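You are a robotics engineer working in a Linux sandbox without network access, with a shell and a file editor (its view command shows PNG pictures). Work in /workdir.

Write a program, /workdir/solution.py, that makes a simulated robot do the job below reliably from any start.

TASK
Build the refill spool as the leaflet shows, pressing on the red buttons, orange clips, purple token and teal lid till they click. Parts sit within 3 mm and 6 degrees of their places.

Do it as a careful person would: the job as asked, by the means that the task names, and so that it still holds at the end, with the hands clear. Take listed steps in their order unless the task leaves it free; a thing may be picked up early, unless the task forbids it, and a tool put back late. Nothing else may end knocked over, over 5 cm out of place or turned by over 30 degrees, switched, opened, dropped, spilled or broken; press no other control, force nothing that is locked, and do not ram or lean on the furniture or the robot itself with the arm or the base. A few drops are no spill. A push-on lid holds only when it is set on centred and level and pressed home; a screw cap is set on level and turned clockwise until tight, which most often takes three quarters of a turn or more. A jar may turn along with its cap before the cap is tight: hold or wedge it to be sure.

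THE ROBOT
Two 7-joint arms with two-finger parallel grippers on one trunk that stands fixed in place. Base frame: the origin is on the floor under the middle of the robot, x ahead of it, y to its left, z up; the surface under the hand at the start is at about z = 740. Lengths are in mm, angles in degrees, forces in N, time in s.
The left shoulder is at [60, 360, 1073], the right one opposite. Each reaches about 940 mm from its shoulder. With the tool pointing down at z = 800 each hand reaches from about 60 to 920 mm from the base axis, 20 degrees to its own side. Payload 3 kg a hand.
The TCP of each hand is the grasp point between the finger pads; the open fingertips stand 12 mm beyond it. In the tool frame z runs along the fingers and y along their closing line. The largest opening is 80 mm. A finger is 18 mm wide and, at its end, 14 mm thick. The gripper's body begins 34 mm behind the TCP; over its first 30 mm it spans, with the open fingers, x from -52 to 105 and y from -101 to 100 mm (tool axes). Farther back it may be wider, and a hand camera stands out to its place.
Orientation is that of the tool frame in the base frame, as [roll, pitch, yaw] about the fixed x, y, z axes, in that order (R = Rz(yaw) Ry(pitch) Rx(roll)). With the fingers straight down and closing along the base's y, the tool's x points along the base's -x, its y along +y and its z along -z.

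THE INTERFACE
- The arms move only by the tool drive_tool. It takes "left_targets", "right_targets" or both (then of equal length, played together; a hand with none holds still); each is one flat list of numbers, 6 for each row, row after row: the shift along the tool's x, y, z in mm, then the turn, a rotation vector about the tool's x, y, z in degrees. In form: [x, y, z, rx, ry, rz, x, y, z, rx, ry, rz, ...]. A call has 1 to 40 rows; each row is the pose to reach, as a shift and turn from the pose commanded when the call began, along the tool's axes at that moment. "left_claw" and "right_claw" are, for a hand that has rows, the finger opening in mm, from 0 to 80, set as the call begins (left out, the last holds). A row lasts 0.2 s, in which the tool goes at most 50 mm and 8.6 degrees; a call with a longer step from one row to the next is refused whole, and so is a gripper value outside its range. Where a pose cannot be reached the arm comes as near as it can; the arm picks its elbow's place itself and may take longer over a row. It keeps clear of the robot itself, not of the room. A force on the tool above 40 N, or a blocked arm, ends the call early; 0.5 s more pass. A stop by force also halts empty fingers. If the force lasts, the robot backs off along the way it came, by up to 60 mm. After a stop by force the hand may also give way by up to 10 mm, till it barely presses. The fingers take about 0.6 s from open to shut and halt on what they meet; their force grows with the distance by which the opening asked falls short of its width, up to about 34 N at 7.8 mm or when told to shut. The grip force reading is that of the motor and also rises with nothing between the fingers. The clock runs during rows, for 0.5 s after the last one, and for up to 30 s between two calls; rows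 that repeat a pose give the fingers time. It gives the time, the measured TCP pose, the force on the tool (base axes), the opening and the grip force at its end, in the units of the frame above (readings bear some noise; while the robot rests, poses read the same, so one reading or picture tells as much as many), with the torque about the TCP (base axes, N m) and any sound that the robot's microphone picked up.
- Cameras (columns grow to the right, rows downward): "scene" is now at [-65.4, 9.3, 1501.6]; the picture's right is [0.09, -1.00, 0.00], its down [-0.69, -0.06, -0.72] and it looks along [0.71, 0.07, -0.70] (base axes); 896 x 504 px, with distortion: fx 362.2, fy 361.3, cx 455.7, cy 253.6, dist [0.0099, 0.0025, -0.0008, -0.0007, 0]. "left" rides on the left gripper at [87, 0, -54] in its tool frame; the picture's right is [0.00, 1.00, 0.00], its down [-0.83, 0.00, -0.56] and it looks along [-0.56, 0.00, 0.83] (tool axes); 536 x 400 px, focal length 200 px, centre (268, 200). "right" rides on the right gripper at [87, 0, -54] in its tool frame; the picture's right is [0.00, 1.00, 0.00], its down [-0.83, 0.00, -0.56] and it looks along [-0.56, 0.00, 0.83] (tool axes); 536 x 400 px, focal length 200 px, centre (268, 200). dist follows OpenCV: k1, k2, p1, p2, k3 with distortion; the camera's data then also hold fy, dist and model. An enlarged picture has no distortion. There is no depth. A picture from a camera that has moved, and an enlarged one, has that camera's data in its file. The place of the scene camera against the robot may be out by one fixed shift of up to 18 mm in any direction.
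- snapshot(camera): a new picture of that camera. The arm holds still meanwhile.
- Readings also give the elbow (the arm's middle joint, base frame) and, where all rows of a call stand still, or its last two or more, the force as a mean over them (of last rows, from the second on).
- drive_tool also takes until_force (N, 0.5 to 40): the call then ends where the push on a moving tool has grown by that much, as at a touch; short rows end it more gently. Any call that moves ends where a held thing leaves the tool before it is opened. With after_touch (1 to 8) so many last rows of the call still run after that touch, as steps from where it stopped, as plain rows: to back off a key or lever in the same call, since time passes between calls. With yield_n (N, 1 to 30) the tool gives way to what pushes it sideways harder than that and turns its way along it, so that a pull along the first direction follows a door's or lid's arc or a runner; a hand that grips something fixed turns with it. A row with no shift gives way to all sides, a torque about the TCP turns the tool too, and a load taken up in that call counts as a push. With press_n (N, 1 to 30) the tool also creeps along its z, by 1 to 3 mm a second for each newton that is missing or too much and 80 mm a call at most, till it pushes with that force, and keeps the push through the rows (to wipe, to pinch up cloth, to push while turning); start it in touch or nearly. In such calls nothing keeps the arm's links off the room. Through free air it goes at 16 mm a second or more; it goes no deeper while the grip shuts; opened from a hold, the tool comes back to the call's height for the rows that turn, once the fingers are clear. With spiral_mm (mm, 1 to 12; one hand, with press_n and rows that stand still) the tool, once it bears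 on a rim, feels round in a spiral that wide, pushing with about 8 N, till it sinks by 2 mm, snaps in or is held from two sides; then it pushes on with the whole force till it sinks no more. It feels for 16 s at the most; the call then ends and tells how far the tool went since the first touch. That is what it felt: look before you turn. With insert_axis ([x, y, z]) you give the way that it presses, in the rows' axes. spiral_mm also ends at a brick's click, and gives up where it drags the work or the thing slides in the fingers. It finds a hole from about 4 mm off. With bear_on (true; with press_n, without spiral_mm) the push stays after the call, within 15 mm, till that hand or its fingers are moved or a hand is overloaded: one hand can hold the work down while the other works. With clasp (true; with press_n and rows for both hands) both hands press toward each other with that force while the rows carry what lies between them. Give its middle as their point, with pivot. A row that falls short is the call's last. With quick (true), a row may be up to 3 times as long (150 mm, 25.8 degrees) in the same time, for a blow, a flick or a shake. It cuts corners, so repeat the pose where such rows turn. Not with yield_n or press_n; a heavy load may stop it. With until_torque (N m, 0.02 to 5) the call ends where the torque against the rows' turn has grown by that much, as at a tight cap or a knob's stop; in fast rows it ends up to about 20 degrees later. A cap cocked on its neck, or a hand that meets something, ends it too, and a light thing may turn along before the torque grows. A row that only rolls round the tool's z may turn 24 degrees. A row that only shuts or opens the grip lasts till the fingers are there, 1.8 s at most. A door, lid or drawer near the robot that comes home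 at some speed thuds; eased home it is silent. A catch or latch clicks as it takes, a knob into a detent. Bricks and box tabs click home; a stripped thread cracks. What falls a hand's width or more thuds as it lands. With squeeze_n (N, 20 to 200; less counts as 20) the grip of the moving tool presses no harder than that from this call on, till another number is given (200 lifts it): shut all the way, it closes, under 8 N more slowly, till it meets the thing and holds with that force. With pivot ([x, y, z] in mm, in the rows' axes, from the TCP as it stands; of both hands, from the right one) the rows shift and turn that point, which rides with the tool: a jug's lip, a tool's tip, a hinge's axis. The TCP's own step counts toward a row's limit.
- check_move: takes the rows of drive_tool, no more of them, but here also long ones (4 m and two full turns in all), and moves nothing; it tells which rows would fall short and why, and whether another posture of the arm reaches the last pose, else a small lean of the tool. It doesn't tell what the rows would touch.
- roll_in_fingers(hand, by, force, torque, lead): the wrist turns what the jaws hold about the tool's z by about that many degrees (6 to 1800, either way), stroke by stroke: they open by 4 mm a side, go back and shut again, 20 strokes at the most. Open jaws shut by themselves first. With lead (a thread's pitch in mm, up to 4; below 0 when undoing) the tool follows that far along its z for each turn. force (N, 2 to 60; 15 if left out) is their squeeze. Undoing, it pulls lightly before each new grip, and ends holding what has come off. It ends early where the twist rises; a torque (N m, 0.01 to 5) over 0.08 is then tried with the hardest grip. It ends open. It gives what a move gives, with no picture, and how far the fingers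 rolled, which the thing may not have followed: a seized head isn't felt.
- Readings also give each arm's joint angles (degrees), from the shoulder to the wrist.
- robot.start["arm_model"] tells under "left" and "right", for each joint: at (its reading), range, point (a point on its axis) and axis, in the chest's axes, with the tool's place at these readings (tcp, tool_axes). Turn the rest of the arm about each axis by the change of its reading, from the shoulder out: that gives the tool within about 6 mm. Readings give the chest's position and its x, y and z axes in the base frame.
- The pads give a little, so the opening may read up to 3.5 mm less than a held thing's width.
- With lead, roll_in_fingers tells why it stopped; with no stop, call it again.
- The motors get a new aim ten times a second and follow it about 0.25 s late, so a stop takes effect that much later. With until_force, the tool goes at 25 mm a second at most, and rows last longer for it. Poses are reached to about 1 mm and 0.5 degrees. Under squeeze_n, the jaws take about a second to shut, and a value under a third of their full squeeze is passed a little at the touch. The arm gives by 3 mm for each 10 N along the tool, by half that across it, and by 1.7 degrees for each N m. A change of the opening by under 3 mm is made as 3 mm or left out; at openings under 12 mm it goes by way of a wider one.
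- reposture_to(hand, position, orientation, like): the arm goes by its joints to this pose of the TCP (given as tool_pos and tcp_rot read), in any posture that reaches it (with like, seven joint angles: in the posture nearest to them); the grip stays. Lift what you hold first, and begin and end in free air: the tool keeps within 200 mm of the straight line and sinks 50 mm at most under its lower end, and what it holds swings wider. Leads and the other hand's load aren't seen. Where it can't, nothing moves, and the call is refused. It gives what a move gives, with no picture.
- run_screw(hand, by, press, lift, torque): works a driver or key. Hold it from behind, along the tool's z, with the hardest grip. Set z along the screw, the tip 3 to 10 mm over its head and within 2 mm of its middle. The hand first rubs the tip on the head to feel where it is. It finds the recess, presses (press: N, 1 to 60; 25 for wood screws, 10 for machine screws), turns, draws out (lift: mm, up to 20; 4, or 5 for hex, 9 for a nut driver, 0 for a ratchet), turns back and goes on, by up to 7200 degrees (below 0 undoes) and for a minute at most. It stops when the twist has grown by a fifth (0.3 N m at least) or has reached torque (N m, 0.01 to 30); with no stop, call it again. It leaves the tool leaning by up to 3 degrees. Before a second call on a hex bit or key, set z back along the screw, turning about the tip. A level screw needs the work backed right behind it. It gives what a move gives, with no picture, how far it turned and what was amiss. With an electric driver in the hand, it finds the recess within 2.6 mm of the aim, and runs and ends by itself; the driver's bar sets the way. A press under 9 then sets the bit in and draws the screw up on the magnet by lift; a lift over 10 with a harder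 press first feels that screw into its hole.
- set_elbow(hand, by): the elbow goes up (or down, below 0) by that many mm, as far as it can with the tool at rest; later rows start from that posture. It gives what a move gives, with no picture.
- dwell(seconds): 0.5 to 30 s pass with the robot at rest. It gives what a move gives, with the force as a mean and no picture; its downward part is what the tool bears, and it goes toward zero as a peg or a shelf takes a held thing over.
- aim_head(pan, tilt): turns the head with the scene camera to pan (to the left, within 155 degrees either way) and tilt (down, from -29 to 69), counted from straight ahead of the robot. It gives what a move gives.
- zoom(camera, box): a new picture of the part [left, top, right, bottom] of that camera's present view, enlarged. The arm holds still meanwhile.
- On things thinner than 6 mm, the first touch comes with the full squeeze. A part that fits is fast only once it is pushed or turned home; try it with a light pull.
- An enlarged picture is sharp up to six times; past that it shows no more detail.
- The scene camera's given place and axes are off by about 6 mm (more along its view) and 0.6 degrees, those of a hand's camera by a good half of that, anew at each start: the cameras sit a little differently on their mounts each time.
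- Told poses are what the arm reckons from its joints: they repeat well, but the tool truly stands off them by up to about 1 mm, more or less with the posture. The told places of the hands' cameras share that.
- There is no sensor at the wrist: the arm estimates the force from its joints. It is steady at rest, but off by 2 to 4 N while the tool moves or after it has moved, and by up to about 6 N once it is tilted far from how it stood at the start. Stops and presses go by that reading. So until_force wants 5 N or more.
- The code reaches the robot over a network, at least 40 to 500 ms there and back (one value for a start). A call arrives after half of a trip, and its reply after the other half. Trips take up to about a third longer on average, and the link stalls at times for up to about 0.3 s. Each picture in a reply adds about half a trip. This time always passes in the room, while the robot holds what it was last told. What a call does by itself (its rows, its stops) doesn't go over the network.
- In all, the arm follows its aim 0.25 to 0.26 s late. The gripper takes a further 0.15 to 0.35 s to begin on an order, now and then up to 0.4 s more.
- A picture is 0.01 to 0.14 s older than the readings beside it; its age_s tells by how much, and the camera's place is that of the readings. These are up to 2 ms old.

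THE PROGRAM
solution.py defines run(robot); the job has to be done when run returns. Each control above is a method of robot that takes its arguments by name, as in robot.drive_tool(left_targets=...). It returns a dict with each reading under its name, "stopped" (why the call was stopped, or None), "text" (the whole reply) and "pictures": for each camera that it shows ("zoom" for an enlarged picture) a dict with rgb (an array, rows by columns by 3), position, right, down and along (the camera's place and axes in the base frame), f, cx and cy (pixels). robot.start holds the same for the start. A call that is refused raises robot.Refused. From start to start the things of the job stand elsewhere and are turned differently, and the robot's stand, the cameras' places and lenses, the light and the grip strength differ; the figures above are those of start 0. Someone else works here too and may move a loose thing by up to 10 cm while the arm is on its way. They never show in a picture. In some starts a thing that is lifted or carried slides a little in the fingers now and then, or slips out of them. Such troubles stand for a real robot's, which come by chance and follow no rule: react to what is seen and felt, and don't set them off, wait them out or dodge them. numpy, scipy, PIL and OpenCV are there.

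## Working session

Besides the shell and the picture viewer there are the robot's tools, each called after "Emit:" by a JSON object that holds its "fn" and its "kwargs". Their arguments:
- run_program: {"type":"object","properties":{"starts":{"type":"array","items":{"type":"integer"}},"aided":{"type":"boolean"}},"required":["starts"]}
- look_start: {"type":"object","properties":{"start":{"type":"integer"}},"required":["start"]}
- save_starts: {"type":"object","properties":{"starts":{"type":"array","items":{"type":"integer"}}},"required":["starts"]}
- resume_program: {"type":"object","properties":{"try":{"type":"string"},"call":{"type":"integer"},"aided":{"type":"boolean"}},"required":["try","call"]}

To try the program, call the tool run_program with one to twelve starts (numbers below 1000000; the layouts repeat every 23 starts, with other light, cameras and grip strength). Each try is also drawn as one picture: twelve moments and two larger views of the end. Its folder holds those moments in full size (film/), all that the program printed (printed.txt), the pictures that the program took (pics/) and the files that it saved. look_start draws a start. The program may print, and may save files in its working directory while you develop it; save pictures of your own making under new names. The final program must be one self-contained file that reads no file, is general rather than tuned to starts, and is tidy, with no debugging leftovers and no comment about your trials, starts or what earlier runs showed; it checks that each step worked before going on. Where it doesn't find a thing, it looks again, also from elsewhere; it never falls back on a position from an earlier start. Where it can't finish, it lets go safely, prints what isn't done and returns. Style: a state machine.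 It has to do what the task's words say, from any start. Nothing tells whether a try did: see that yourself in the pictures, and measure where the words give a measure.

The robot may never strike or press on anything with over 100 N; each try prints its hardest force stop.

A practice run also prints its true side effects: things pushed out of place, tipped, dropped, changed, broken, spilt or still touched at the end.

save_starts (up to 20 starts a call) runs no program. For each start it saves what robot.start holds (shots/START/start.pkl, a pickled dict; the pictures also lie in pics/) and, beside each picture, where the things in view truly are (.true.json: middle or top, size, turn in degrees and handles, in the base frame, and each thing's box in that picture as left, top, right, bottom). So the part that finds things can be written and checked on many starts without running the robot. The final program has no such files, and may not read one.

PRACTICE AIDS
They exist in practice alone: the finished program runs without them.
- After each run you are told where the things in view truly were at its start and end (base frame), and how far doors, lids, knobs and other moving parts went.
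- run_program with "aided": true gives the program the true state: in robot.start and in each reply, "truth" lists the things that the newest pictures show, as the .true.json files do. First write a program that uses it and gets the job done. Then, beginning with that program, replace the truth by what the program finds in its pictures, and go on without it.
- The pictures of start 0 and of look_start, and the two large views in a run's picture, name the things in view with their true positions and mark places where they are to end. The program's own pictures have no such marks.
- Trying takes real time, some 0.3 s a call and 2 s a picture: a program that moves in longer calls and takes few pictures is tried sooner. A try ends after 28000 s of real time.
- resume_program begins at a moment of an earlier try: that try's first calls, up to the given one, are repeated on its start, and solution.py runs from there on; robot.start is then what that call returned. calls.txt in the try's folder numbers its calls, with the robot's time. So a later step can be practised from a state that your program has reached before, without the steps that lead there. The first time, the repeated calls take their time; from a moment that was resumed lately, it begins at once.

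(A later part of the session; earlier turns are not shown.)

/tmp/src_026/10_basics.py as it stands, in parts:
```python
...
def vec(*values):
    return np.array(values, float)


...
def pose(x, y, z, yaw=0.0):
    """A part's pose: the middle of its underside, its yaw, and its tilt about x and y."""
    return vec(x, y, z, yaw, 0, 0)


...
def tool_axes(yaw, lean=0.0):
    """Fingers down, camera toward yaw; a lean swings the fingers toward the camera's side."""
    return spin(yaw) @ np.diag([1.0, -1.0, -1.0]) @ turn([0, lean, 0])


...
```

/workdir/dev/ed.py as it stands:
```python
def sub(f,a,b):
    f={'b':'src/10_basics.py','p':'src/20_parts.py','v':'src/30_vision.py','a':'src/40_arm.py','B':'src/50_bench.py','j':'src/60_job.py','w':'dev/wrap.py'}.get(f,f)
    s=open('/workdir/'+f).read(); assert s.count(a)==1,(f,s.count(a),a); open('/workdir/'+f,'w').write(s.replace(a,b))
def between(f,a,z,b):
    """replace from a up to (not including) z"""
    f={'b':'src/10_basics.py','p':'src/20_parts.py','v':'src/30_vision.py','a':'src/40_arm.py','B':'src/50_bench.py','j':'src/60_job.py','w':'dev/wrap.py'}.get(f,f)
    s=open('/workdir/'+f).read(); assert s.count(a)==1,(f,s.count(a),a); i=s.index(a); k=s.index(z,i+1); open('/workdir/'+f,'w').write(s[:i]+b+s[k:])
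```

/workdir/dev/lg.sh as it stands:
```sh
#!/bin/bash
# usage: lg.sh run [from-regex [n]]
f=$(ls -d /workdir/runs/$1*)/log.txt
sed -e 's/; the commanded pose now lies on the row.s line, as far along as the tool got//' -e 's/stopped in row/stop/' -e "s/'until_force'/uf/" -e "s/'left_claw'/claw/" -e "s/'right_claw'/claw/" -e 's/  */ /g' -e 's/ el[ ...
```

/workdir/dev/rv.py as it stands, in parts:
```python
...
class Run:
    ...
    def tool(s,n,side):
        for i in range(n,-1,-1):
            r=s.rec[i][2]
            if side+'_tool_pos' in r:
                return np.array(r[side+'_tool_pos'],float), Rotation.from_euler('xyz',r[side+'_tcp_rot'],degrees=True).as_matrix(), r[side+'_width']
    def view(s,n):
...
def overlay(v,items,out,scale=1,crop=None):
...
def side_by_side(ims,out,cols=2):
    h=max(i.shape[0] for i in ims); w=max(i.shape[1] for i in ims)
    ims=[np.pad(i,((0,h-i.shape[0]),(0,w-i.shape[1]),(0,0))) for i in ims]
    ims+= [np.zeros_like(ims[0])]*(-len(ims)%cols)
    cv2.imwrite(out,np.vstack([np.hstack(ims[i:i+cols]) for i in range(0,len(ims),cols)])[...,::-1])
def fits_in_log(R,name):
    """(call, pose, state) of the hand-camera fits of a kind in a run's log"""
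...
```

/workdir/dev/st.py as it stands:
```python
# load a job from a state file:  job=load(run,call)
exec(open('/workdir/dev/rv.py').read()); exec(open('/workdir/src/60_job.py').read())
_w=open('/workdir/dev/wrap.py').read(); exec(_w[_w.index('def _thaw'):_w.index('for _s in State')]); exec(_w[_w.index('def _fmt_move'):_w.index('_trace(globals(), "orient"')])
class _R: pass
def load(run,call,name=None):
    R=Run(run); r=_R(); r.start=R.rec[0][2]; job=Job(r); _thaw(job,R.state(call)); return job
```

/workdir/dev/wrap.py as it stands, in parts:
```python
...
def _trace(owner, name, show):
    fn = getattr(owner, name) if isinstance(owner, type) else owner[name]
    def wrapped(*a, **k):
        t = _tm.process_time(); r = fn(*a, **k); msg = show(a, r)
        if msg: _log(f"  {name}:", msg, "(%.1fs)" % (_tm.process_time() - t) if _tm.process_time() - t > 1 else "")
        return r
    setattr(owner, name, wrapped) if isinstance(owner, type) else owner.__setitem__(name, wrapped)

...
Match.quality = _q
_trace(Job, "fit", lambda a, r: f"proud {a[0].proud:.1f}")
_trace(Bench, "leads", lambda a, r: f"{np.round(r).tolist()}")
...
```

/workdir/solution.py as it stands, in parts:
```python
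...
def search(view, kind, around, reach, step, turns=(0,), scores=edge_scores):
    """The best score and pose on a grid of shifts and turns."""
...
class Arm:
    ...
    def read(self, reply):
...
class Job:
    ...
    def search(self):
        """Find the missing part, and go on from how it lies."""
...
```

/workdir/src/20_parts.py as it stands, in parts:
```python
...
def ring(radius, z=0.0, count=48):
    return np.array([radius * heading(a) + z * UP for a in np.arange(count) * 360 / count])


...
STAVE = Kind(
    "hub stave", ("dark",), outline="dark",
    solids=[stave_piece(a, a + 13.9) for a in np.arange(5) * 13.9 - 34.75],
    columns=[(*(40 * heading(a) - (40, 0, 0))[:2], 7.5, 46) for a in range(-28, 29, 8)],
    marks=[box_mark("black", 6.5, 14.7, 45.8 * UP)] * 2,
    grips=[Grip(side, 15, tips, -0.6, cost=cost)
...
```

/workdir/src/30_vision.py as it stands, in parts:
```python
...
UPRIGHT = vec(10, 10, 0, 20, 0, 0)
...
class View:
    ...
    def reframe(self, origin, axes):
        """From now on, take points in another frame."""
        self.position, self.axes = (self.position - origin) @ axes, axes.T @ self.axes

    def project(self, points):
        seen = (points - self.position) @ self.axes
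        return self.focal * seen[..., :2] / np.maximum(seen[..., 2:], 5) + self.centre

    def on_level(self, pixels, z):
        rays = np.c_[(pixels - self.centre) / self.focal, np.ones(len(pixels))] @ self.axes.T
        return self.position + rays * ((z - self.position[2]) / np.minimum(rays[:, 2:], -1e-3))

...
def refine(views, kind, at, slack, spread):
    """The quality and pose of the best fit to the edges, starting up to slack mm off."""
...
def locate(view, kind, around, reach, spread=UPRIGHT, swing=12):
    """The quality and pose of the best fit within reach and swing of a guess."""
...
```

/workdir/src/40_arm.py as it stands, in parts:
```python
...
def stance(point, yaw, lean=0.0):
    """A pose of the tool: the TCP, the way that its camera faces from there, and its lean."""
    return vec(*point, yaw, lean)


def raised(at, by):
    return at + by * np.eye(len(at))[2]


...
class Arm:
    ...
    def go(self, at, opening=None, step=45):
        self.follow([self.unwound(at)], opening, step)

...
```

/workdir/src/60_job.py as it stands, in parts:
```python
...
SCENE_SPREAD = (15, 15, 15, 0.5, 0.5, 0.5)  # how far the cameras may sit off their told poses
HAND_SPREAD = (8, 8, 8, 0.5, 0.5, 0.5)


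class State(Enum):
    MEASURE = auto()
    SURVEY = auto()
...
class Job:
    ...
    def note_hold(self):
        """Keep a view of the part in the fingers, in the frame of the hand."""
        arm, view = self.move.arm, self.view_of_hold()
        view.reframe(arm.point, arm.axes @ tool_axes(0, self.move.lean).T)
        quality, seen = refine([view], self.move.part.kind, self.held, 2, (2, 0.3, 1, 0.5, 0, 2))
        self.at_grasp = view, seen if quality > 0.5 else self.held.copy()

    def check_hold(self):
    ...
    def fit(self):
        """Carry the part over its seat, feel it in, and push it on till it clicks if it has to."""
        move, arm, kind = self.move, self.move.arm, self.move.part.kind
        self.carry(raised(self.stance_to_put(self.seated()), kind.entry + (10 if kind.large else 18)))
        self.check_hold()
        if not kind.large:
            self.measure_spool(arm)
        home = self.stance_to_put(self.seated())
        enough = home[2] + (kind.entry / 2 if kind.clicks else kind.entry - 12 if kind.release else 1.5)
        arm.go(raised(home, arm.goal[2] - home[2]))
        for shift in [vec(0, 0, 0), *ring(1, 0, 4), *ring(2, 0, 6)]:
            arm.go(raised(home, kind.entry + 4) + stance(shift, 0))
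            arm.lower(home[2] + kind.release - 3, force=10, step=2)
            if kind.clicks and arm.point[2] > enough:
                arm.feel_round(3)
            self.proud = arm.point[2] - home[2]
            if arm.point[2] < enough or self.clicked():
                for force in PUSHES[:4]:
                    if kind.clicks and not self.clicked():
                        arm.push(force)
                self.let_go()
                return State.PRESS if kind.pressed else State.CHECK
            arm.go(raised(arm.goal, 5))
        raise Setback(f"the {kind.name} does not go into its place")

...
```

```bash
cd /workdir && cat > dev/fits.py <<'E'
import sys,re,glob,collections
name=sys.argv[1]
for pat in sys.argv[2:]:
  for f in sorted(glob.glob(f'/workdir/runs/{pat}*/log.txt')):
    L=open(f).read().split('\n'); out=[]
    for i,l in enumerate(L):
        if l.startswith('== fit') and name in l:
            j=i+1
            while j<len(L)-1 and not L[j].startswith('=='): j+=1
            n=sum("'until_force': 10" in x for x in L[i:j])
            m=re.search(r'q([\d.]+) \[.*\] d \[(.*)\]',L[i-1]); d=m.group(2).split() if m else [0]*6
            out.append(f"{n:2d}({float(d[0]):+.1f},{float(d[3]):+.1f})")
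    print(f.split('/')[-2],' '.join(out))
E
python3 dev/fits.py stave 024 025 026 027 028; diff runs/027_start74/solution.py runs/028_start74/solution.py
```

```text
024_start30  0(+0.9,-0.8)
024_start31  1(+1.1,-0.2)  0(+1.4,+0.3)  0(+1.5,+1.8)  1(+1.5,+0.9)  2(+0.4,-1.2)  1(+1.3,+1.2)  1(+1.2,-0.9)
024_start32  1(+1.1,+1.4)  1(+0.5,+2.9)  0(+0.9,+1.8)  0(+1.1,-0.8)  3(+1.2,-2.9)  1(+0.9,+2.2)
024_start33  0(+1.1,-2.1)  9(+1.9,-3.3)  0(+1.0,-2.1)  2(+0.6,-2.8)  1(+1.0,-2.7)  1(+1.1,+2.2)
025_start34  0(+0.7,+0.5)  0(+0.3,+0.7)  1(+0.1,-0.3)  2(+1.0,-0.3)  1(+1.1,-1.0)  1(+0.8,+1.0)
025_start48  0(+0.9,-2.7)  0(+0.6,+1.9)  1(+1.1,-0.5)  2(+0.6,-2.0)  1(+0.1,-1.2)  1(+0.9,+2.0)
025_start50  0(+0.3,-0.4)  1(+0.4,-0.9)  0(-0.5,+0.8) 22(+1.5,+2.6)  1(-0.3,-0.5)  1(+0.5,+0.0)
025_start51  1(+0.9,-0.2)  1(+0.8,-0.2)  1(+0.9,-0.3)  1(+0.0,+0.5)
026_start52  1(+0.8,+1.0)  1(+1.4,-0.0)  1(+1.2,+1.2)  1(+0.3,+0.4)
026_start53  1(+0.7,-0.2)  0(+0.4,-0.1)  1(+0.9,-0.3)  0(+1.1,-1.8)
026_start54  3(+0.3,-2.4)  1(+1.1,-2.0)  0(+0.8,-1.8)  0(+0.9,+1.1)  1(+0.4,+1.1)  8(+0.8,-2.3)
026_start55  0(+0.3,-0.9)  0(+0.5,-1.2)
027_start69  2(+1.3,-2.6)  1(+0.8,-1.7)  1(+0.7,-1.7)  1(+0.8,-1.3)
027_start70  1(+0.6,+0.3)  1(+0.9,+0.0)  1(+0.5,+0.6)  1(+0.4,+1.1)
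027_start71  2(+0.7,-1.8)  1(+0.4,-2.0)  1(+0.4,-1.8)  1(+1.2,-1.8)
027_start72  1(+0.3,+1.3)  1(+1.1,+1.2)  1(+0.5,-2.3)  1(+1.0,+0.3)
027_start73  1(+0.0,-0.2)  1(+0.8,+0.7)  1(+0.2,-1.3)  1(+0.6,+2.3)
027_start74  1(+0.3,+1.1)  1(+0.7,-0.0)  2(+1.0,+1.6)  1(+0.4,+1.9)
027_start75  1(+0.6,-1.8)  1(+0.4,-1.3)  1(+0.6,-1.5)  1(+1.4,-1.1)
027_start76 
027_start77  2(+0.7,-1.5)  1(+0.6,-0.2)  1(+0.8,-0.2)  1(+0.8,-0.3)
027_start78  1(+0.1,+0.1)  5(+0.9,+1.4)  1(+0.5,-0.6)  1(-1.0,-0.6)
027_start79  1(+0.6,+0.6)  1(+0.5,-0.4)  1(+0.9,+1.1)  1(+0.9,+2.3)
027_start80  1(+1.0,-0.1)  1(+0.9,-1.3)  1(+1.4,-0.4)  1(+0.6,-0.3)
028_start56  1(+1.1,-0.7)  1(+0.8,-0.0)  1(+0.8,-1.1)  1(+0.3,+1.8)
028_start57  1(-0.2,-1.0)  2(+0.5,-1.5)  5(+0.6,+0.8)  0(+1.0,+1.1)  1(+0.7,-0.2)
028_start74  1(+0.7,+0.9)  1(+0.7,+2.4)  1(+0.6,+2.8) 22(+2.8,+0.3) 23(+1.2,+3.2)  1(+0.5,+1.4)
028_start76  1(+0.7,-0.6)  1(+1.1,+0.0)  2(+0.9,+0.6)  1(+1.0,+0.6)
028_start78  1(+0.0,-0.0)  1(+0.4,+0.0)  1(+0.3,-0.1)  1(+0.5,+0.3)
028_start92  1(+0.3,+0.1)  1(+0.8,-0.5)  1(+0.5,-0.2)  1(+0.2,-1.4)
028_start93  1(+0.9,-2.1) 23(+1.1,-3.2)  1(+0.7,-1.1)  1(+0.3,-1.5)  1(+0.3,-2.1)
028_start94  1(+0.6,+1.1)  1(+1.0,-0.5)  1(+0.4,+0.7)  1(+0.5,-0.0)
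028_start95  6(-1.9,-1.6)  1(+1.1,-1.7)  2(+1.0,+0.8) 22(-3.2,-1.0)  1(+0.9,-1.8)
028_start96  2(+0.9,-2.5)  1(+0.6,-1.1)  7(+1.4,-0.4) 23(-1.1,-1.1) 22(-1.4,-0.9) 22(-1.4,-3.0)  3(+0.7,-2.9)
028_start97  2(+0.8,-1.3)  1(+0.4,-0.5)  2(+0.8,-0.3)  1(+0.4,-0.1)
028_start98  1(+1.1,+0.8)  1(+1.2,+0.4)  1(+1.2,+0.6)  1(+0.6,+1.3)
178c178
<     deep_grips: list = None   # safer ones that serve only to move it about the table
---
>     table_grips: list = None  # deeper or freer ones that serve only to move it about the table
197c197
<         self.deep_grips = self.deep_grips or self.grips
---
>         self.table_grips = self.table_grips or self.grips
248c248,249
<     grips=[Grip(a, 58, 6) for a in BETWEEN_PINS], symmetry=360, entry=12)
---
>     grips=[Grip(a, 58, 6) for a in BETWEEN_PINS], table_grips=[Grip(a, 58, 6) for a in ALL_ROUND],
>     symmetry=360, entry=12)
258c259
<     grips=[Grip(a, 56, 54.5) for a in ALL_ROUND], deep_grips=[Grip(a, 56, 46) for a in ALL_ROUND],
---
>     grips=[Grip(a, 56, 54.5) for a in ALL_ROUND], table_grips=[Grip(a, 56, 46) for a in ALL_ROUND],
268c269
<     grips=[Grip(a, 14, 43.5) for a in ALL_ROUND], deep_grips=[Grip(a, 42, 22) for a in ALL_ROUND],
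---
>     grips=[Grip(a, 14, 43.5) for a in ALL_ROUND], table_grips=[Grip(a, 42, 22) for a in ALL_ROUND],
276c277
<     grips=[Grip(a, 56, 5) for a in ALL_ROUND], deep_grips=[Grip(a, 56, 2.5) for a in ALL_ROUND],
---
>     grips=[Grip(a, 56, 5) for a in ALL_ROUND], table_grips=[Grip(a, 56, 2.5) for a in ALL_ROUND],
337c338
<                  for grip in kind.deep_grips]
---
>                  for grip in kind.table_grips]
831a833
>         self.grips = self.width > 1.5 and reply[self.side + "_gripper_force"] > 5
957c959,963
<         self.drive([stance(self.aim[0], *self.goal[3:])], opening)
---
>         """Open or shut the fingers, and tell them once more if a stop has halted them."""
>         for _ in range(2):
>             if not self.drive([stance(self.aim[0], *self.goal[3:])], opening):
>                 break
>             self.resume()
1233c1239
<         for arm, lean, grip in product(self.arms, leans, kind.grips if seat else kind.deep_grips):
---
>         for arm, lean, grip in product(self.arms, leans, kind.grips if seat else kind.table_grips):
1516c1522
<         if quality < 0.4:
---
>         if quality < 0.3:
1549,1550c1555,1556
<         width, move = self.move.arm.width, self.move
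<         return width > 1.5 and abs(width - move.grip.width) < (4 if move.seat else 7)
---
>         arm, move = self.move.arm, self.move
>         return arm.grips and abs(arm.width - move.grip.width) < (4 if move.seat else 7)
1620,1621c1626
<         seen = [(sighting(view, flange, 10)[0], flange) for flange in flanges]
<         self.scene_mount = calibrate(seen, self.scene_mount, SCENE_SPREAD, (5, 5, 0, 5, 0, 0))[0]
---
>         self.calibrate_scene(view, flanges, 10, (5, 5, 0, 5, 0, 0))
1628c1633
<         self.scene_mount = calibrate(seen, np.zeros(6), SCENE_SPREAD, np.zeros(6))[0]
---
>         self.calibrate_scene(self.scene(), flanges, 60, np.zeros(6))
1632a1638,1644
>     def calibrate_scene(self, view, flanges, reach, pose_spread):
>         sightings = [(sighting(view, flange, reach)[0], flange) for flange in flanges]
>         mount, quality = calibrate(sightings, np.zeros(6), SCENE_SPREAD, pose_spread)
>         if quality < 0.5:
>             raise Setback("the scene camera shows the flanges elsewhere than they were measured")
>         self.scene_mount = mount
> 
1847c1859
<             if move.arm.width > 1.5 and not move.arm.slipped and not self.clicked():
---
>             if move.arm.grips and not move.arm.slipped and not self.clicked():
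```

```bash
cd /workdir && W=150 dev/lg.sh 028_start96 "== plan #17[0-9]" 22; W=150 dev/lg.sh 028_start96 "== set_down #24" 28; python3 - <<'E'
exec(open('dev/st.py').read())
R=Run('028_start96')
F=[f for f in fits_in_log(R,'hub stave') if 180<f[0]<260]
print(F)
ims=[]
for n,at,d,st in F[:3]:
    v=R.view(n)
    if abs(at[2])<100:
        p,ax,w=R.tool(n,'left'); v.reframe(p,ax@tool_axes(0,0).T)
    ims.append(overlay(v,[(STAVE,at)],None))
side_by_side(ims,'/tmp/o.png',3)
E
```

```text
== set_down #240 t423 hub stave
 route: lift [77. 77. 77. 77. 77. 73. 59. 45. 31.] len 112 of 112 
 #241 t425 l n5 [698.9 82.4 853.9] yaw20.1 F [ 1.9 1.6 -0.8] w 15.3 
 #242 t431 l n28 [647.8 181.8 806.1] yaw-159.0 F [0.4 0.6 1.1] w 15.3 
 #243 t433 l n4 [648.2 181.6 791.3] yaw-159.0 F [0.9 0.5 0.4] w 15.3 
 #244 t435 l n8 {uf: 8} [648.5 181.4 776.3] yaw-159.0 F [1.1 0. 1.2] w 15.3 
 #245 t436 l n1 {claw: 25.0} [648.7 181.3 775.3] yaw-159.0 F [1.1 0. 0.5] w 25.3 
 #246 t438 l n5 [648.3 181.3 816.2] yaw-159.0 F [ 1.6 0.9 -1. ] w 25.3 
== survey #246 t438 hub stave
 #247 t439 l n5 [647.8 181.2 890.1] yaw-159.0 F [ 1.7 0.9 -0.2] w 25.3 
 #248 t443 l n14 [378.2 549.2 998.9] yaw-179.8 F [ 1.9 1.3 -1.7] w 25.3 
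 locate: spool q0.98 [712.25 46.04 740.4 -70.16] d [ 0.73 -1.11 0. -0.33] 
== plan #250 t443 
 plan: State.PICK hub stave [648.64 181.93 740.4 284.65] left grip(-90,-1,0) w15 lean 0+0 -> [697.73 84.7 744.4 110.17] seat=True cost 8.6 
== pick #250 t443 hub stave
 #251 t447 l n14 {claw: 31.0} [650.1 182.6 890.1] yaw-165.1 F [1.1 0.5 0.5] w 31.4 
 #252 t448 l n4 [648.3 182.6 851.6] yaw-165.1 F [ 1.8 0.2 -0.2] w 31.4 
 locate: hub stave q0.87 [647.71 181.31 740.4 284.98] d [-0.93 -0.62 0. 0.32] 
 #254 t450 l n4 [647.4 182.3 810.6] yaw-165.1 F [ 1.1 1.1 -1.5] w 31.4 
 refine: hub stave q0.83 [647.69 181.3 740.4 285.29 0. 0. ] d [-0.02 -0. 0. 0.31 0. 0. ] 
 #256 t452 l n9 {uf: 8} [647.4 182.5 776. ] yaw-165.1 F [ 1.3 1.8 -1.4] w 31.4 
 #257 t453 l n1 {claw: 0.0} [647.5 182.6 776.2] yaw-165.1 F [ 1.3 2. -1.3] w 15.4 
 refine: hub stave q0.40 [ -1.24 -0.24 -36.09 89.08 0. 1.05] d [-1.37 -0.84 -0.29 -0.92 0. 1.05] 
== fit #258 t453 hub stave
 route: lift [27. 41. 55. 69. 77. 77. 77. 80. 80.] len 110 of 110 
 #259 t455 l n5 [647.9 182.1 803. ] yaw-165.1 F [ 1.1 1.6 -1. ] w 15.4 
 #260 t461 l n27 [698.4 84. 856.8] yaw20.6 F [ 0.7 0.2 -0.9] w 15.4 
 stayed: q0.21
[(183, array([648.09, 185.05, 740.4 , 290.94,   0.  ,   0.  ]), array([-1.09, -0.82,  0.  ,  0.39,  0.  ,  0.  ]), 'pick'), (185, array([647.83, 184.99, 740.4 , 291.05,   0.  ,   0.  ]), array([-0.26, -0.06,  0.  ,  0.11,  0.  ,  0.  ]), 'pick'), (188, array([ -1.13,  -0.26, -35.94,  88.9 ,   0.  ,   1.11]), array([-1.14, -0.86, -0.14, -1.1 ,  0.  ,  1.11]), 'pick'), (253, array([647.71, 181.31, 740.4 , 284.98,   0.  ,   0.  ]), array([-0.93, -0.62,  0.  ,  0.32,  0.  ,  0.  ]), 'pick'), (255, array([647.69, 181.3 , 740.4 , 285.29,   0.  ,   0.  ]), array([-0.02, -0.  ,  0.  ,  0.31,  0.  ,  0.  ]), 'pick'), (258, array([ -1.24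,  -0.24, -36.09,  89.08,   0.  ,   1.05]), array([-1.37, -0.84, -0.29, -0.92,  0.  ,  1.05]), 'pick')]
```

View /tmp/o.png

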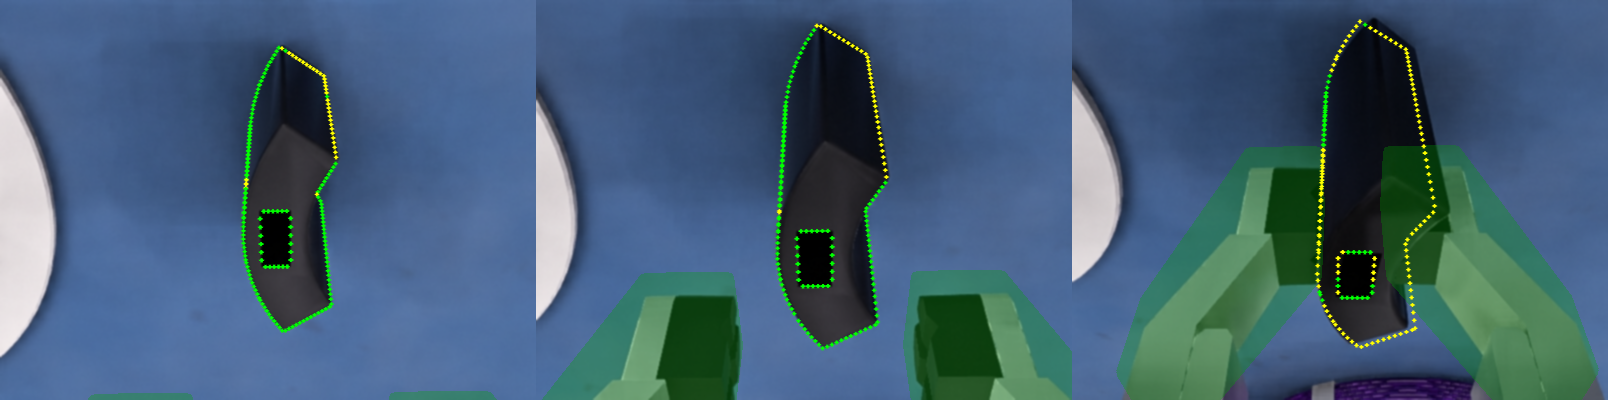

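```bash
cd /workdir && python3 -c "
import json,glob
f=sorted(glob.glob('shots/0/pics/*left*.true.json'))[0]; print(open(f).read()[:700])"; cat > /tmp/h.py <<'E'
exec(open('/workdir/dev/st.py').read())
import glob
rows=[]; ims=[]
for d in sorted(glob.glob('/workdir/runs/02[78]_*')):
    R=Run(d); L=open(d+'/log.txt').read().split('\n')
    for i,l in enumerate(L):
        if l.startswith('== fit') and 'stave' in l:
            n=int(re.search(r'#(\d+)',l).group(1)); j=i+1
            while j<len(L)-1 and not L[j].startswith('=='): j+=1
            tries=sum("'until_force': 10" in x for x in L[i:j])
            a,dd=[np.array(x.split(),float) for x in re.findall(r'\[([^\]]*)\]',L[i-1])[:2]]
            held=a-dd; side=R.rec[n][1]['camera']
            v=R.view(n); p,ax,w=R.tool(n,side); v.reframe(p,ax@tool_axes(0,0).T)
            q0=float(re.search(r'q([\d.]+)',L[i-1]).group(1))
            fits=[refine([v],STAVE,held+pose(0,0,0,y),2,(3,2,1,6,0,1)) for y in (-8,-4,0,4,8)]
            q,at=max(fits,key=lambda f:f[0])
            rows.append((d[-11:],n,tries,held[3],q0,q,*(at-held),held[0],w))
            if tries>4: ims.append(overlay(v,[(STAVE,at)],None)[:,110:430])
pickle.dump(rows,open('/tmp/rows.pkl','wb'))
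for r in rows:
    if r[2]>1 or abs(r[9])>2.5: print(r[0],r[1],'tries',r[2],'grip %.0f q %.2f->%.2f'%r[3:6],np.array(r[6:]))
A=np.array([r[2:] for r in rows],float)
for s in (1,-1):
    B=A[(A[:,1]*s>0)&(A[:,0]==1)]; print(s,len(B),'mean',B[:,3:].mean(0),'sd',B[:,3:].std(0))
side_by_side(ims,'/tmp/o.png',5)
E
python3 /tmp/h.py
```

```text
{"time_s": 0.0, "things": [{"name": "post flange", "centre": [796.0, 93.0, 771.0], "size": [176.0, 176.0, 62.0], "yaw": -66.0, "tilt": 0, "foot_top_z": [740.0, 802.0], "box": [181, 230, 256, 291]}, {"name": "hub stave", "centre": [725.0, 250.0, 763.0], "size": [21.0, 56.0, 46.0], "yaw": -71.0, "tilt": 0, "foot_top_z": [740.0, 786.0], "box": [282, 227, 296, 260]}, {"name": "hub stave", "centre": [658.0, 315.0, 763.0], "size": [21.0, 56.0, 46.0], "yaw": -89.0, "tilt": 0, "foot_top_z": [740.0, 786.0], "box": [316, 200, 334, 237]}, {"name": "hub stave", "centre": [637.0, 256.0, 763.0], "size": [21.0, 56.0, 46.0], "yaw": -97.0, "tilt": 0, "foot_top_z": [740.0, 786.0], "box": [287, 191, 303, 228]}
027_start69 127 tries 2 grip 90 q 0.74->0.76 [ 1.22 -1.41  1.   -2.79  0.   -0.65  0.32 15.5 ]
027_start71 84 tries 2 grip 90 q 0.81->0.84 [ 0.61 -0.26  0.44 -1.97  0.   -0.77 -0.33 15.7 ]
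027_start74 132 tries 2 grip -90 q 0.67->0.72 [ 0.89  1.03  0.61  1.96  0.   -0.47 -0.27 15.4 ]
027_start77 100 tries 2 grip 90 q 0.86->0.87 [ 0.67 -0.66  0.38 -1.53  0.   -0.63  0.56 15.6 ]
027_start78 91 tries 5 grip 90 q 0.70->0.70 [ 0.99  0.79  0.92  1.5   0.   -0.33 -0.08 15.8 ]
028_start57 107 tries 2 grip 90 q 0.81->0.81 [ 0.45  0.47  0.73 -1.6   0.    0.17  0.57 15.6 ]
028_start57 132 tries 5 grip -90 q 0.81->0.83 [ 0.64 -0.6   0.61  0.81  0.   -1.15 -0.08 15.6 ]
028_start57 165 tries 0 grip -90 q 0.49->0.50 [ 1.36 -0.95  1.13  3.16  0.   -0.77 -0.19 15.2 ]
028_start74 110 tries 1 grip 90 q 0.81->0.81 [ 0.72  0.14  0.44  2.57  0.   -1.07 -0.17 15.7 ]
028_start74 134 tries 1 grip -90 q 0.78->0.79 [ 0.52  1.56  0.51  2.85  0.   -0.55 -0.23 15.7 ]
028_start74 159 tries 22 grip -90 q 0.28->0.74 [ 0.7   1.91  0.79  4.1   0.   -0.33  0.4  15.4 ]
028_start74 228 tries 23 grip -90 q 0.76->0.78 [ 1.21  1.49  0.53  3.36  0.   -0.89  0.05 15.5 ]
028_start76 134 tries 2 grip 90 q 0.70->0.69 [ 0.84  0.95  0.73  0.58  0.   -0.38  0.01 15.8 ]
028_start93 109 tries 23 grip 90 q 0.86->0.87 [ 1.   -0.74  0.28 -3.37  0.   -0.49  0.38 15.6 ]
028_start95 68 tries 6 grip 90 q 0.61->0.90 [ 1.04 -1.42  0.31 -3.31  0.   -0.47  0.18 15.6 ]
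028_start95 124 tries 2 grip -90 q 0.81->0.83 [ 1.03  0.34  0.47  0.92  0.   -0.32  1.13 15.5 ]
028_start95 150 tries 22 grip 90 q 0.57->0.89 [ 1.71 -1.07  0.35 -4.83  0.   -0.39 -0.32 15.4 ]
028_start96 101 tries 2 grip 90 q 0.78->0.83 [ 0.9  -1.54  0.55 -2.75  0.   -1.15  0.03 15.6 ]
028_start96 151 tries 7 grip -90 q 0.82->0.83 [ 1.44  0.38  0.42 -0.49  0.   -0.45 -0.09 15.5 ]
028_start96 188 tries 23 grip 90 q 0.39->0.89 [ 1.55 -1.22  0.62 -6.11  0.   -0.45  0.01 15.3 ]
028_start96 258 tries 22 grip 90 q 0.40->0.88 [ 1.87 -1.15  0.74 -7.06  0.   -0.63  0.13 15.4 ]
028_start96 327 tries 22 grip 90 q 0.61->0.91 [ 1.22 -1.04  0.41 -4.94  0.   -0.26 -0.11 15.4 ]
028_start96 396 tries 3 grip 90 q 0.90->0.90 [ 0.61 -1.16  0.43 -2.99  0.   -0.61  0.37 15.5 ]
028_start97 86 tries 2 grip 90 q 0.85->0.85 [ 0.69  0.92  0.25 -1.42  0.   -0.93  0.37 15.6 ]
028_start97 135 tries 2 grip -90 q 0.73->0.72 [ 0.83 -1.28  0.12 -0.2   0.   -0.66 -0.12 15.6 ]
1 55 mean [ 0.8   0.65 -0.21  0.45 -0.17  0.   -0.42  0.06 15.7 ] sd [0.05 0.33 0.78 0.3  1.15 0.   0.41 0.32 0.11]
-1 22 mean [ 0.78  0.58  0.21  0.53 -0.1   0.   -0.36 -0.1  15.55] sd [0.08 0.45 0.77 0.29 1.48 0.   0.4  0.3  0.2 ]
```

View /tmp/o.png

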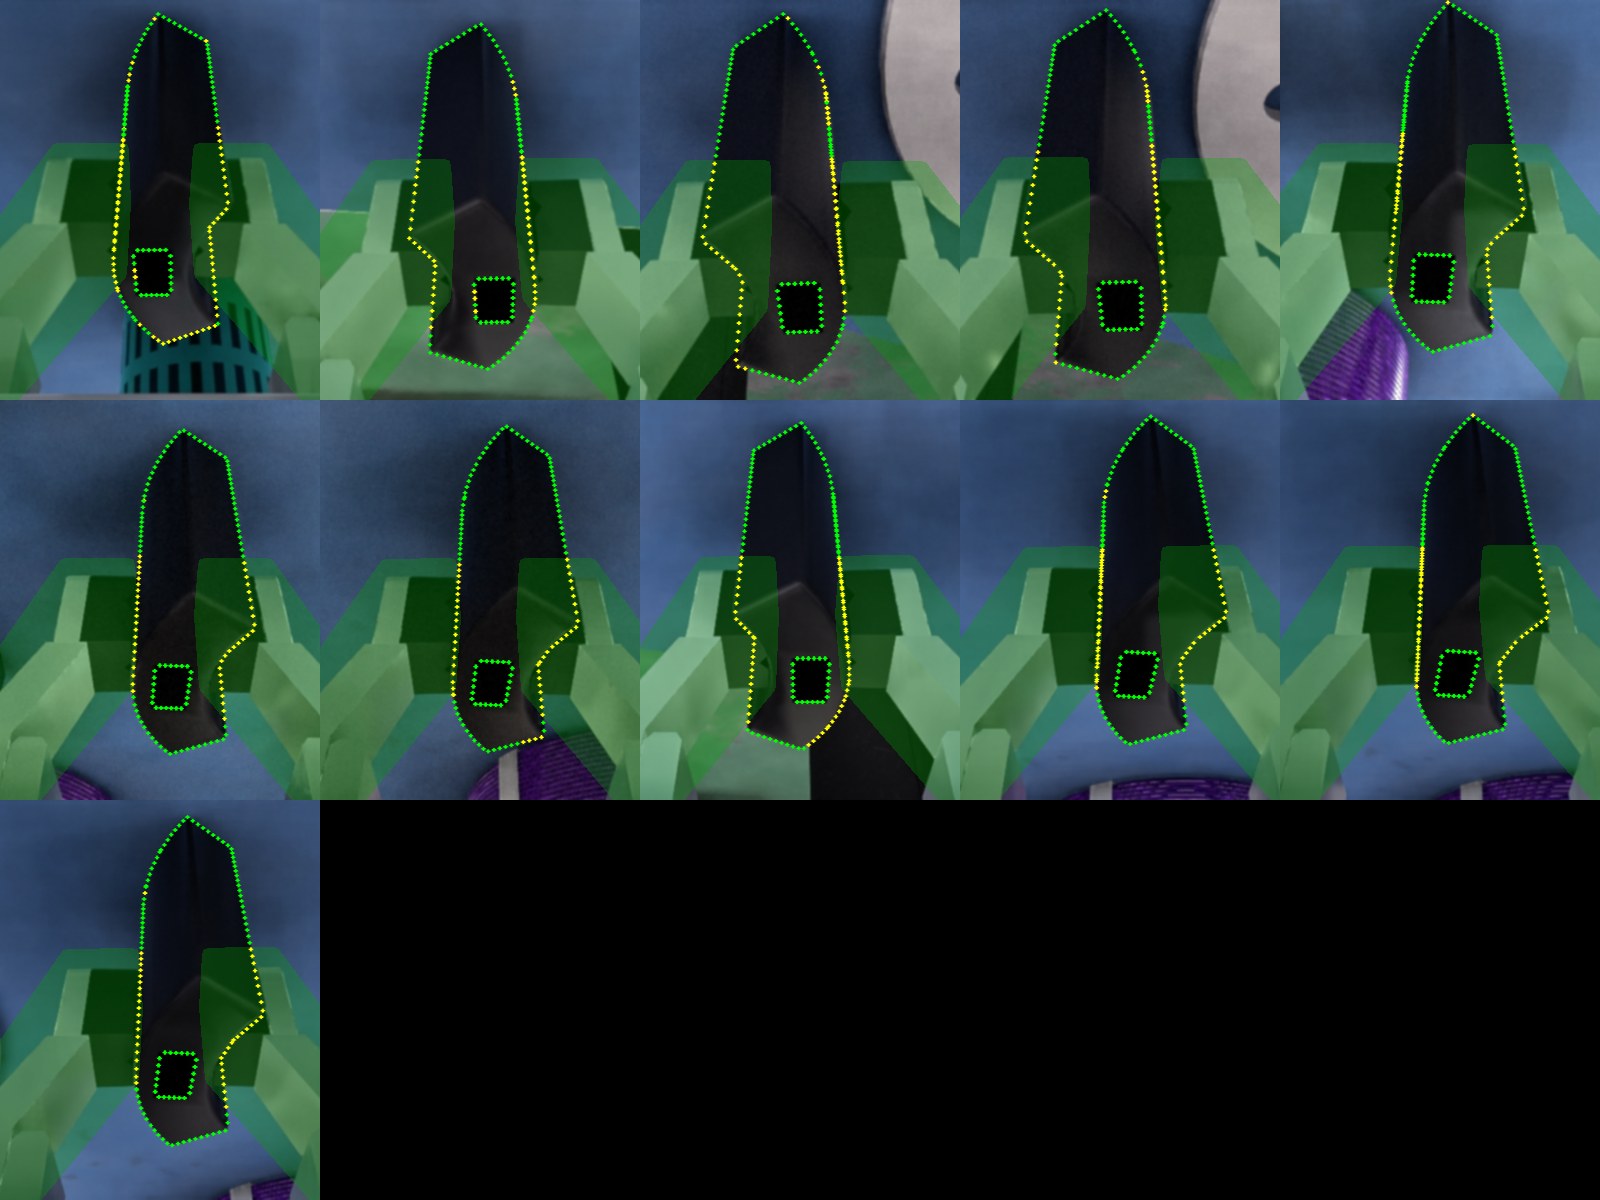

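```bash
cd /workdir && cat > /tmp/h.py <<'E'
exec(open('/workdir/dev/st.py').read())
import glob
rows=[]
for d in sorted(glob.glob('/workdir/runs/02[5-8]_*')):
    R=Run(d); L=open(d+'/log.txt').read().split('\n')
    for i,l in enumerate(L):
        if l.startswith('== fit') and 'stave' in l and 'refine' in L[i-1]:
            n=int(re.search(r'#(\d+)',l).group(1)); j=i+1
            while j<len(L)-1 and not L[j].startswith('=='): j+=1
            tries=sum("'until_force': 10" in x for x in L[i:j])
            a,dd=[np.array(x.split(),float) for x in re.findall(r'\[([^\]]*)\]',L[i-1])[:2]]
            held=a-dd; side=R.rec[n][1]['camera']
            if n not in R.files: continue
            v=R.view(n); p,ax,w=R.tool(n,side); v.reframe(p,ax@tool_axes(0,0).T)
            q1,a1=max([refine([v],STAVE,held+pose(0,0,0,y),2,(3,2,1,6,0,1)) for y in (-8,-4,0,4,8)],key=lambda f:f[0])
            q,at=locate(v,STAVE,held,3)
            q2,a2=max([refine([v],STAVE,held+pose(0,0,0,y),2,UPRIGHT) for y in (-8,-4,0,4,8)],key=lambda f:f[0])
            rows.append((d[-11:],n,tries,held[3],q1,q,q2,*(a1-held)[[0,1,3]],*(at-held)[[0,1,3]],*(a2-held)[[0,1,3]]))
for r in rows:
    if r[2]>2 or r[5]<0.6 or abs(r[9]-r[12])>0.7 or r[6]<0.6: print(r[0],r[1],'tries',r[2],'grip %.0f'%r[3],np.array(r[4:]))
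A=np.array([r[2:] for r in rows],float)
for s in (1,-1):
    B=A[(A[:,1]*s>0)&(A[:,0]==1)]; print(s,len(B),'mean',B[:,2:].mean(0),'sd',B[:,2:].std(0))
E
python3 /tmp/h.py
```

```text
025_start34 67 tries 0 grip 90 [ 0.77  0.56  0.58  0.72  0.01  0.59 -1.6  -0.23 -0.05 -1.6  -0.22 -0.06]
025_start34 121 tries 0 grip -90 [ 0.74  0.55  0.56  0.29  0.63  0.67 -0.17  0.62  0.95 -0.15  0.61  0.95]
025_start34 258 tries 2 grip 90 [ 0.77  0.55  0.65  0.97 -0.49 -0.22  0.16 -0.72  0.14  0.73 -0.65  0.34]
025_start34 308 tries 1 grip -90 [ 0.77  0.6   0.6   0.84  0.12  1.03 -0.03  0.13  1.49 -0.03  0.13  1.48]
025_start48 194 tries 1 grip -90 [ 0.81  0.64  0.63  1.16 -0.69 -0.55 -0.24 -0.69 -1.31 -0.21 -0.68 -1.03]
025_start50 237 tries 22 grip -90 [ 0.74  0.7   0.7   0.36  0.21  6.5  -0.25  0.25  6.72 -0.25  0.25  6.71]
025_start50 305 tries 1 grip -90 [ 0.62  0.56  0.56 -0.27 -0.12 -0.56 -1.12 -0.08 -0.01 -1.12 -0.08  0.06]
025_start51 84 tries 1 grip 90 [ 0.82  0.53  0.6   0.93 -0.03 -0.21 -0.95 -0.16 -1.26 -1.01  0.17  0.66]
025_start51 132 tries 1 grip -90 [ 0.69  0.5   0.5   0.95 -0.63 -0.36 -1.31 -0.51  0.37 -1.32 -0.51  0.4 ]
025_start51 156 tries 1 grip -90 [ 0.73  0.6   0.6   0.07 -0.29  0.61 -1.6  -0.37  1.73 -1.6  -0.38  1.75]
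026_start52 83 tries 1 grip 90 [ 0.85  0.52  0.63  0.79 -0.31  1.08 -1.45 -0.45  0.06 -1.47 -0.14  2.63]
026_start53 162 tries 1 grip 90 [ 0.79  0.6   0.61  0.89  0.65 -0.3   0.21  0.62 -0.26  0.22  0.62 -0.26]
026_start54 100 tries 3 grip 90 [ 0.88  0.75  0.76  0.18 -1.42 -2.6  -0.44 -1.44 -2.81 -0.65 -1.4  -2.48]
026_start54 233 tries 0 grip -90 [ 0.74  0.49  0.53  0.86 -0.45  1.19 -1.86 -0.39  2.44 -1.87 -0.78 -1.  ]
026_start54 303 tries 8 grip -90 [ 0.8   0.62  0.62  0.85  0.63 -2.51  0.08  0.61 -2.11 -0.49  0.68 -2.15]
027_start69 127 tries 2 grip 90 [ 0.76  0.57  0.57  1.22 -1.41 -2.79  0.49 -1.34 -3.32  0.49 -1.34 -3.32]
027_start69 152 tries 1 grip 90 [ 0.76  0.52  0.58  0.75 -2.04 -1.76 -1.31 -1.9  -3.73 -1.47 -1.81 -0.35]
027_start69 176 tries 1 grip -90 [ 0.86  0.73  0.72  0.67  0.37 -1.78 -1.02  0.39 -0.87 -1.02  0.4  -0.9 ]
027_start69 201 tries 1 grip 90 [ 0.82  0.59  0.63  0.74 -1.61 -1.31 -0.2  -1.66 -1.74  0.09 -1.58 -1.71]
027_start70 130 tries 1 grip -90 [ 0.58  0.5   0.51  0.52 -0.62  0.73 -1.38 -0.43  1.52 -1.36 -0.41  1.59]
027_start70 155 tries 1 grip 90 [ 0.8   0.55  0.64  0.48  0.91  1.34 -1.49  0.79  0.9  -0.24  0.99  1.11]
027_start71 109 tries 1 grip 90 [ 0.81  0.55  0.65  0.37  0.17 -2.08 -1.67  0.16 -3.2  -0.22  0.1  -2.06]
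027_start71 134 tries 1 grip 90 [ 0.77  0.5   0.62  0.42  0.16 -1.88 -1.71  0.13 -3.   -0.24  0.2  -2.21]
027_start71 158 tries 1 grip -90 [ 0.75  0.6   0.6   1.23 -0.22 -1.91 -0.07 -0.18 -1.08 -0.07 -0.18 -1.08]
027_start72 90 tries 1 grip 90 [ 0.72  0.58  0.59  1.07 -0.67  1.24  0.67 -0.68  1.18  0.68 -0.69  1.23]
027_start73 123 tries 1 grip 90 [ 0.73  0.58  0.6   0.8   0.96  0.75 -0.05  0.77  0.96 -0.05  0.79  0.77]
027_start74 132 tries 2 grip -90 [ 0.72  0.52  0.56  0.89  1.03  1.96 -0.61  1.14  2.69 -0.69  0.84  0.97]
027_start74 158 tries 1 grip -90 [ 0.73  0.56  0.57  0.41  1.05  1.96 -1.44  1.1   2.84 -1.44  1.09  2.91]
027_start77 149 tries 1 grip -90 [ 0.85  0.69  0.69  0.77  0.7  -0.31 -0.12  0.64  0.45 -0.11  0.64  0.45]
027_start78 91 tries 5 grip 90 [ 0.7   0.51  0.51  0.99  0.79  1.5  -0.79  0.7   0.55 -0.79  0.7   0.54]
027_start79 99 tries 1 grip 90 [ 0.74  0.57  0.58  0.64 -0.14  0.7  -0.69 -0.29  0.15 -0.69 -0.29  0.12]
027_start79 147 tries 1 grip 90 [ 0.61  0.58  0.58  0.91 -0.64  1.22 -1.34 -0.8   0.09 -1.34 -0.81  0.1 ]
027_start79 189 tries 1 grip -90 [ 0.83  0.66  0.67  0.89  1.41  2.42 -0.12  1.32  3.13 -0.15  1.33  1.68]
027_start80 115 tries 1 grip 90 [ 0.77  0.59  0.59  1.4  -0.78 -0.36  1.04 -0.71 -0.59  0.02 -0.66  2.34]
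028_start56 190 tries 1 grip -90 [ 0.79  0.57  0.57  0.29 -0.28  1.87 -0.4  -0.29  2.42 -0.39 -0.29  2.41]
028_start57 132 tries 5 grip -90 [ 0.83  0.64  0.65  0.64 -0.6   0.81 -1.47 -0.86  2.68 -0.06 -0.73  1.42]
028_start57 165 tries 0 grip -90 [ 0.5   0.48  0.47  1.36 -0.95  3.16 -1.04 -1.13  2.87 -1.05 -1.06  3.56]
028_start57 193 tries 1 grip -90 [ 0.78  0.55  0.62  0.75 -0.35 -0.19 -0.13 -0.35  0.15 -0.88 -0.51 -1.42]
028_start74 134 tries 1 grip -90 [ 0.79  0.63  0.63  0.52  1.56  2.85 -0.92  1.46  4.15 -0.87  1.47  3.98]
028_start74 159 tries 22 grip -90 [ 0.74  0.6   0.6   0.7   1.91  4.1  -1.02  1.95  5.1  -1.02  1.95  5.11]
028_start74 228 tries 23 grip -90 [ 0.78  0.57  0.59  1.21  1.49  3.36  0.57  1.45  3.78 -0.62  1.54  4.43]
028_start76 85 tries 1 grip 90 [ 0.84  0.58  0.62  0.73  0.66 -0.64 -1.5   0.99 -2.49 -0.06  0.78 -1.25]
028_start76 109 tries 1 grip 90 [ 0.84  0.55  0.6   1.06  0.74 -0.   -0.55  0.65 -0.49 -0.61  1.02  0.92]
028_start76 134 tries 2 grip 90 [ 0.69  0.53  0.56  0.84  0.95  0.58 -0.81  0.93 -0.03 -0.84  1.22  1.43]
028_start76 159 tries 1 grip -90 [ 0.83  0.48  0.58  1.01 -0.76  0.67 -1.03 -0.45  1.57 -1.06 -0.87 -0.38]
028_start92 174 tries 1 grip -90 [ 0.72  0.54  0.59  0.31  0.92 -1.56 -0.55  0.92 -1.24 -0.41  0.9  -1.18]
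028_start93 109 tries 23 grip 90 [ 0.87  0.82  0.86  1.   -0.74 -3.37  0.5  -0.75 -3.49  0.41 -0.74 -3.47]
028_start94 85 tries 1 grip 90 [ 0.75  0.59  0.59  0.67 -0.81  1.14 -0.52 -0.8   0.47 -0.52 -0.81  0.52]
028_start94 109 tries 1 grip 90 [ 0.68  0.5   0.53  0.92 -1.41  1.   -1.88 -1.5  -0.41 -1.79 -1.1   4.27]
028_start94 158 tries 1 grip -90 [ 0.83  0.62  0.63  0.53 -0.53 -0.02 -1.19 -0.51  1.29 -1.19 -0.48  1.26]
028_start95 68 tries 6 grip 90 [ 0.9   0.78  0.8   1.04 -1.42 -3.31  0.51 -1.46 -3.41  0.5  -1.46 -3.42]
028_start95 99 tries 1 grip 90 [ 0.78  0.59  0.59  1.05 -1.02 -1.83  0.27 -1.17 -1.6   0.27 -1.17 -1.6 ]
028_start95 150 tries 22 grip 90 [ 0.89  0.75  0.81  1.71 -1.07 -4.83  1.15 -1.12 -4.94  0.93 -1.09 -4.72]
028_start95 218 tries 1 grip -90 [ 0.87  0.64  0.68  0.96  0.91 -2.   -0.76  0.9  -1.13 -0.85  0.8  -3.31]
028_start96 101 tries 2 grip 90 [ 0.83  0.66  0.58  0.9  -1.54 -2.75  0.26 -1.59 -2.76 -1.14 -1.43 -4.62]
028_start96 151 tries 7 grip -90 [ 0.83  0.72  0.72  1.44  0.38 -0.49  0.38  0.3   0.24  0.39  0.31  0.21]
028_start96 188 tries 23 grip 90 [ 0.89  0.72  0.72  1.55 -1.22 -6.11  0.24 -1.28 -6.78  0.25 -1.24 -6.52]
028_start96 258 tries 22 grip 90 [ 0.88  0.68  0.69  1.87 -1.15 -7.06  0.28 -1.28 -7.86  0.29 -1.29 -7.81]
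028_start96 327 tries 22 grip 90 [ 0.91  0.8   0.86  1.22 -1.04 -4.94  0.45 -1.08 -5.2   0.39 -1.01 -4.68]
028_start96 396 tries 3 grip 90 [ 0.9   0.72  0.77  0.61 -1.16 -2.99 -0.01 -1.15 -3.23 -0.41 -1.2  -3.44]
028_start97 135 tries 2 grip -90 [ 0.72  0.56  0.56  0.83 -1.28 -0.2   0.07 -1.1  -0.36  0.07 -1.11 -0.4 ]
028_start98 85 tries 1 grip 90 [ 0.72  0.52  0.57  1.15 -0.2   0.91 -0.05 -0.27  0.37 -0.06 -0.11 -0.16]
028_start98 109 tries 1 grip 90 [ 0.81  0.58  0.6   1.26 -0.77  0.5  -0.46 -0.62 -0.87 -0.48 -0.76  2.33]
1 70 mean [ 0.81  0.66  0.68  0.68 -0.23 -0.14 -0.23 -0.25 -0.51 -0.22 -0.21 -0.07] sd [0.05 0.09 0.08 0.35 0.74 1.14 0.6  0.73 1.21 0.48 0.73 1.37]
-1 28 mean [ 0.78  0.62  0.64  0.57  0.13 -0.06 -0.53  0.15  0.46 -0.58  0.13  0.23] sd [0.08 0.07 0.07 0.46 0.73 1.35 0.57 0.69 1.52 0.53 0.71 1.58]
```

```bash
cd /workdir && python3 - <<'E'
exec(open('dev/ed.py').read())
sub('j','''        quality, seen = refine([view], self.move.part.kind, self.held, 2, (2, 0.3, 1, 0.5, 0, 2))
        self.at_grasp = view, seen if quality > 0.5 else self.held.copy()
''','''        if self.move.part.kind is STAVE:
            self.measure_stave(view)
        quality, seen = refine([view], self.move.part.kind, self.held, 2, (2, 0.3, 1, 0.5, 0, 2))
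        self.at_grasp = view, seen if quality > 0.5 else self.held.copy()

    def measure_stave(self, view):
        """The pads can turn a stave by its curved faces, so take its pose in the hand from the view."""
        quality, seen = max((refine([view], STAVE, self.held + pose(0, 0, 0, yaw), 2, (3, 2, 1, 6, 0, 1))
                             for yaw in range(-8, 9, 4)), key=lambda fit: fit[0])
        if quality > 0.5:
            self.held = pose(*view.on_level(view.project(seen[None, :3]), self.held[2])[0], seen[3])
''')
sub('j','''        for shift in [vec(0, 0, 0), *ring(1, 0, 4), *ring(2, 0, 6)]:
            arm.go(raised(home, kind.entry + 4) + stance(shift, 0))
''','''        for nudge in NUDGES:
            arm.go(raised(home, kind.entry + 4) + nudge)
''')
sub('j','''HAND_SPREAD = (8, 8, 8, 0.5, 0.5, 0.5)
''','''HAND_SPREAD = (8, 8, 8, 0.5, 0.5, 0.5)
# Offsets from its seat at which a part is tried, till it goes in.
NUDGES = ([stance((0, 0, 0), 0)] + [stance(shift, 0) for shift in ring(1, 0, 4)]
          + [stance((0, 0, 0), yaw) for yaw in (3, -3)] + [stance(shift, 0) for shift in ring(2, 0, 6)])
''')
sub('w','''_trace(Job, "fit",''','''_trace(Job, "measure_stave", lambda a, r: f"{a[0].held[:4]}")
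_trace(Job, "fit",''')
E
awk 'length>104 {print FILENAME": "$0}' src/*.py; python3 dev/fits.py flange 027 028 | awk '{printf "%s ", $2}'; echo; for k in coil button sleeve cartridge lid token clip; do echo -n "$k: "; python3 dev/fits.py $k 027 028 | grep -o "[0-9]*(" | sort -n | uniq -c | tr -d '(' | awk '{printf "%sx%s ", $1,$2}'; echo; done
```

```text
src/60_job.py:         quality, seen = max((refine([view], STAVE, self.held + pose(0, 0, 0, yaw), 2, (3, 2, 1, 6, 0, 1))
1(+0.3,-0.0) 1(-0.2,+0.0) 1(-0.2,-0.0) 1(-0.1,-0.1) 1(-0.1,+0.1) 1(-0.3,+0.0) 1(-0.3,-0.1)  1(+0.1,-0.0) 1(-0.4,-0.0) 1(-0.2,+0.1) 1(+0.1,+0.0) 1(-0.1,+0.1) 1(-0.2,-0.1) 1(+0.2,+0.0) 1(-0.6,+0.0) 1(-0.5,+0.1) 1(+0.1,+0.0) 1(-0.5,-0.1) 1(+0.2,-0.0) 1(+0.2,+0.0) 1(+0.1,-0.4) 1(+0.4,-0.0) 1(-0.1,-0.0) 
coil: 1x0 23x1 
button: 1x0 22x1 70x2 
sleeve: 2x0 23x1 
cartridge: 1x0 17x1 4x2 1x3 1x10 
lid: 23x1 
token: 13x1 10x2 
clip: 31x1 13x2 2x3 
```

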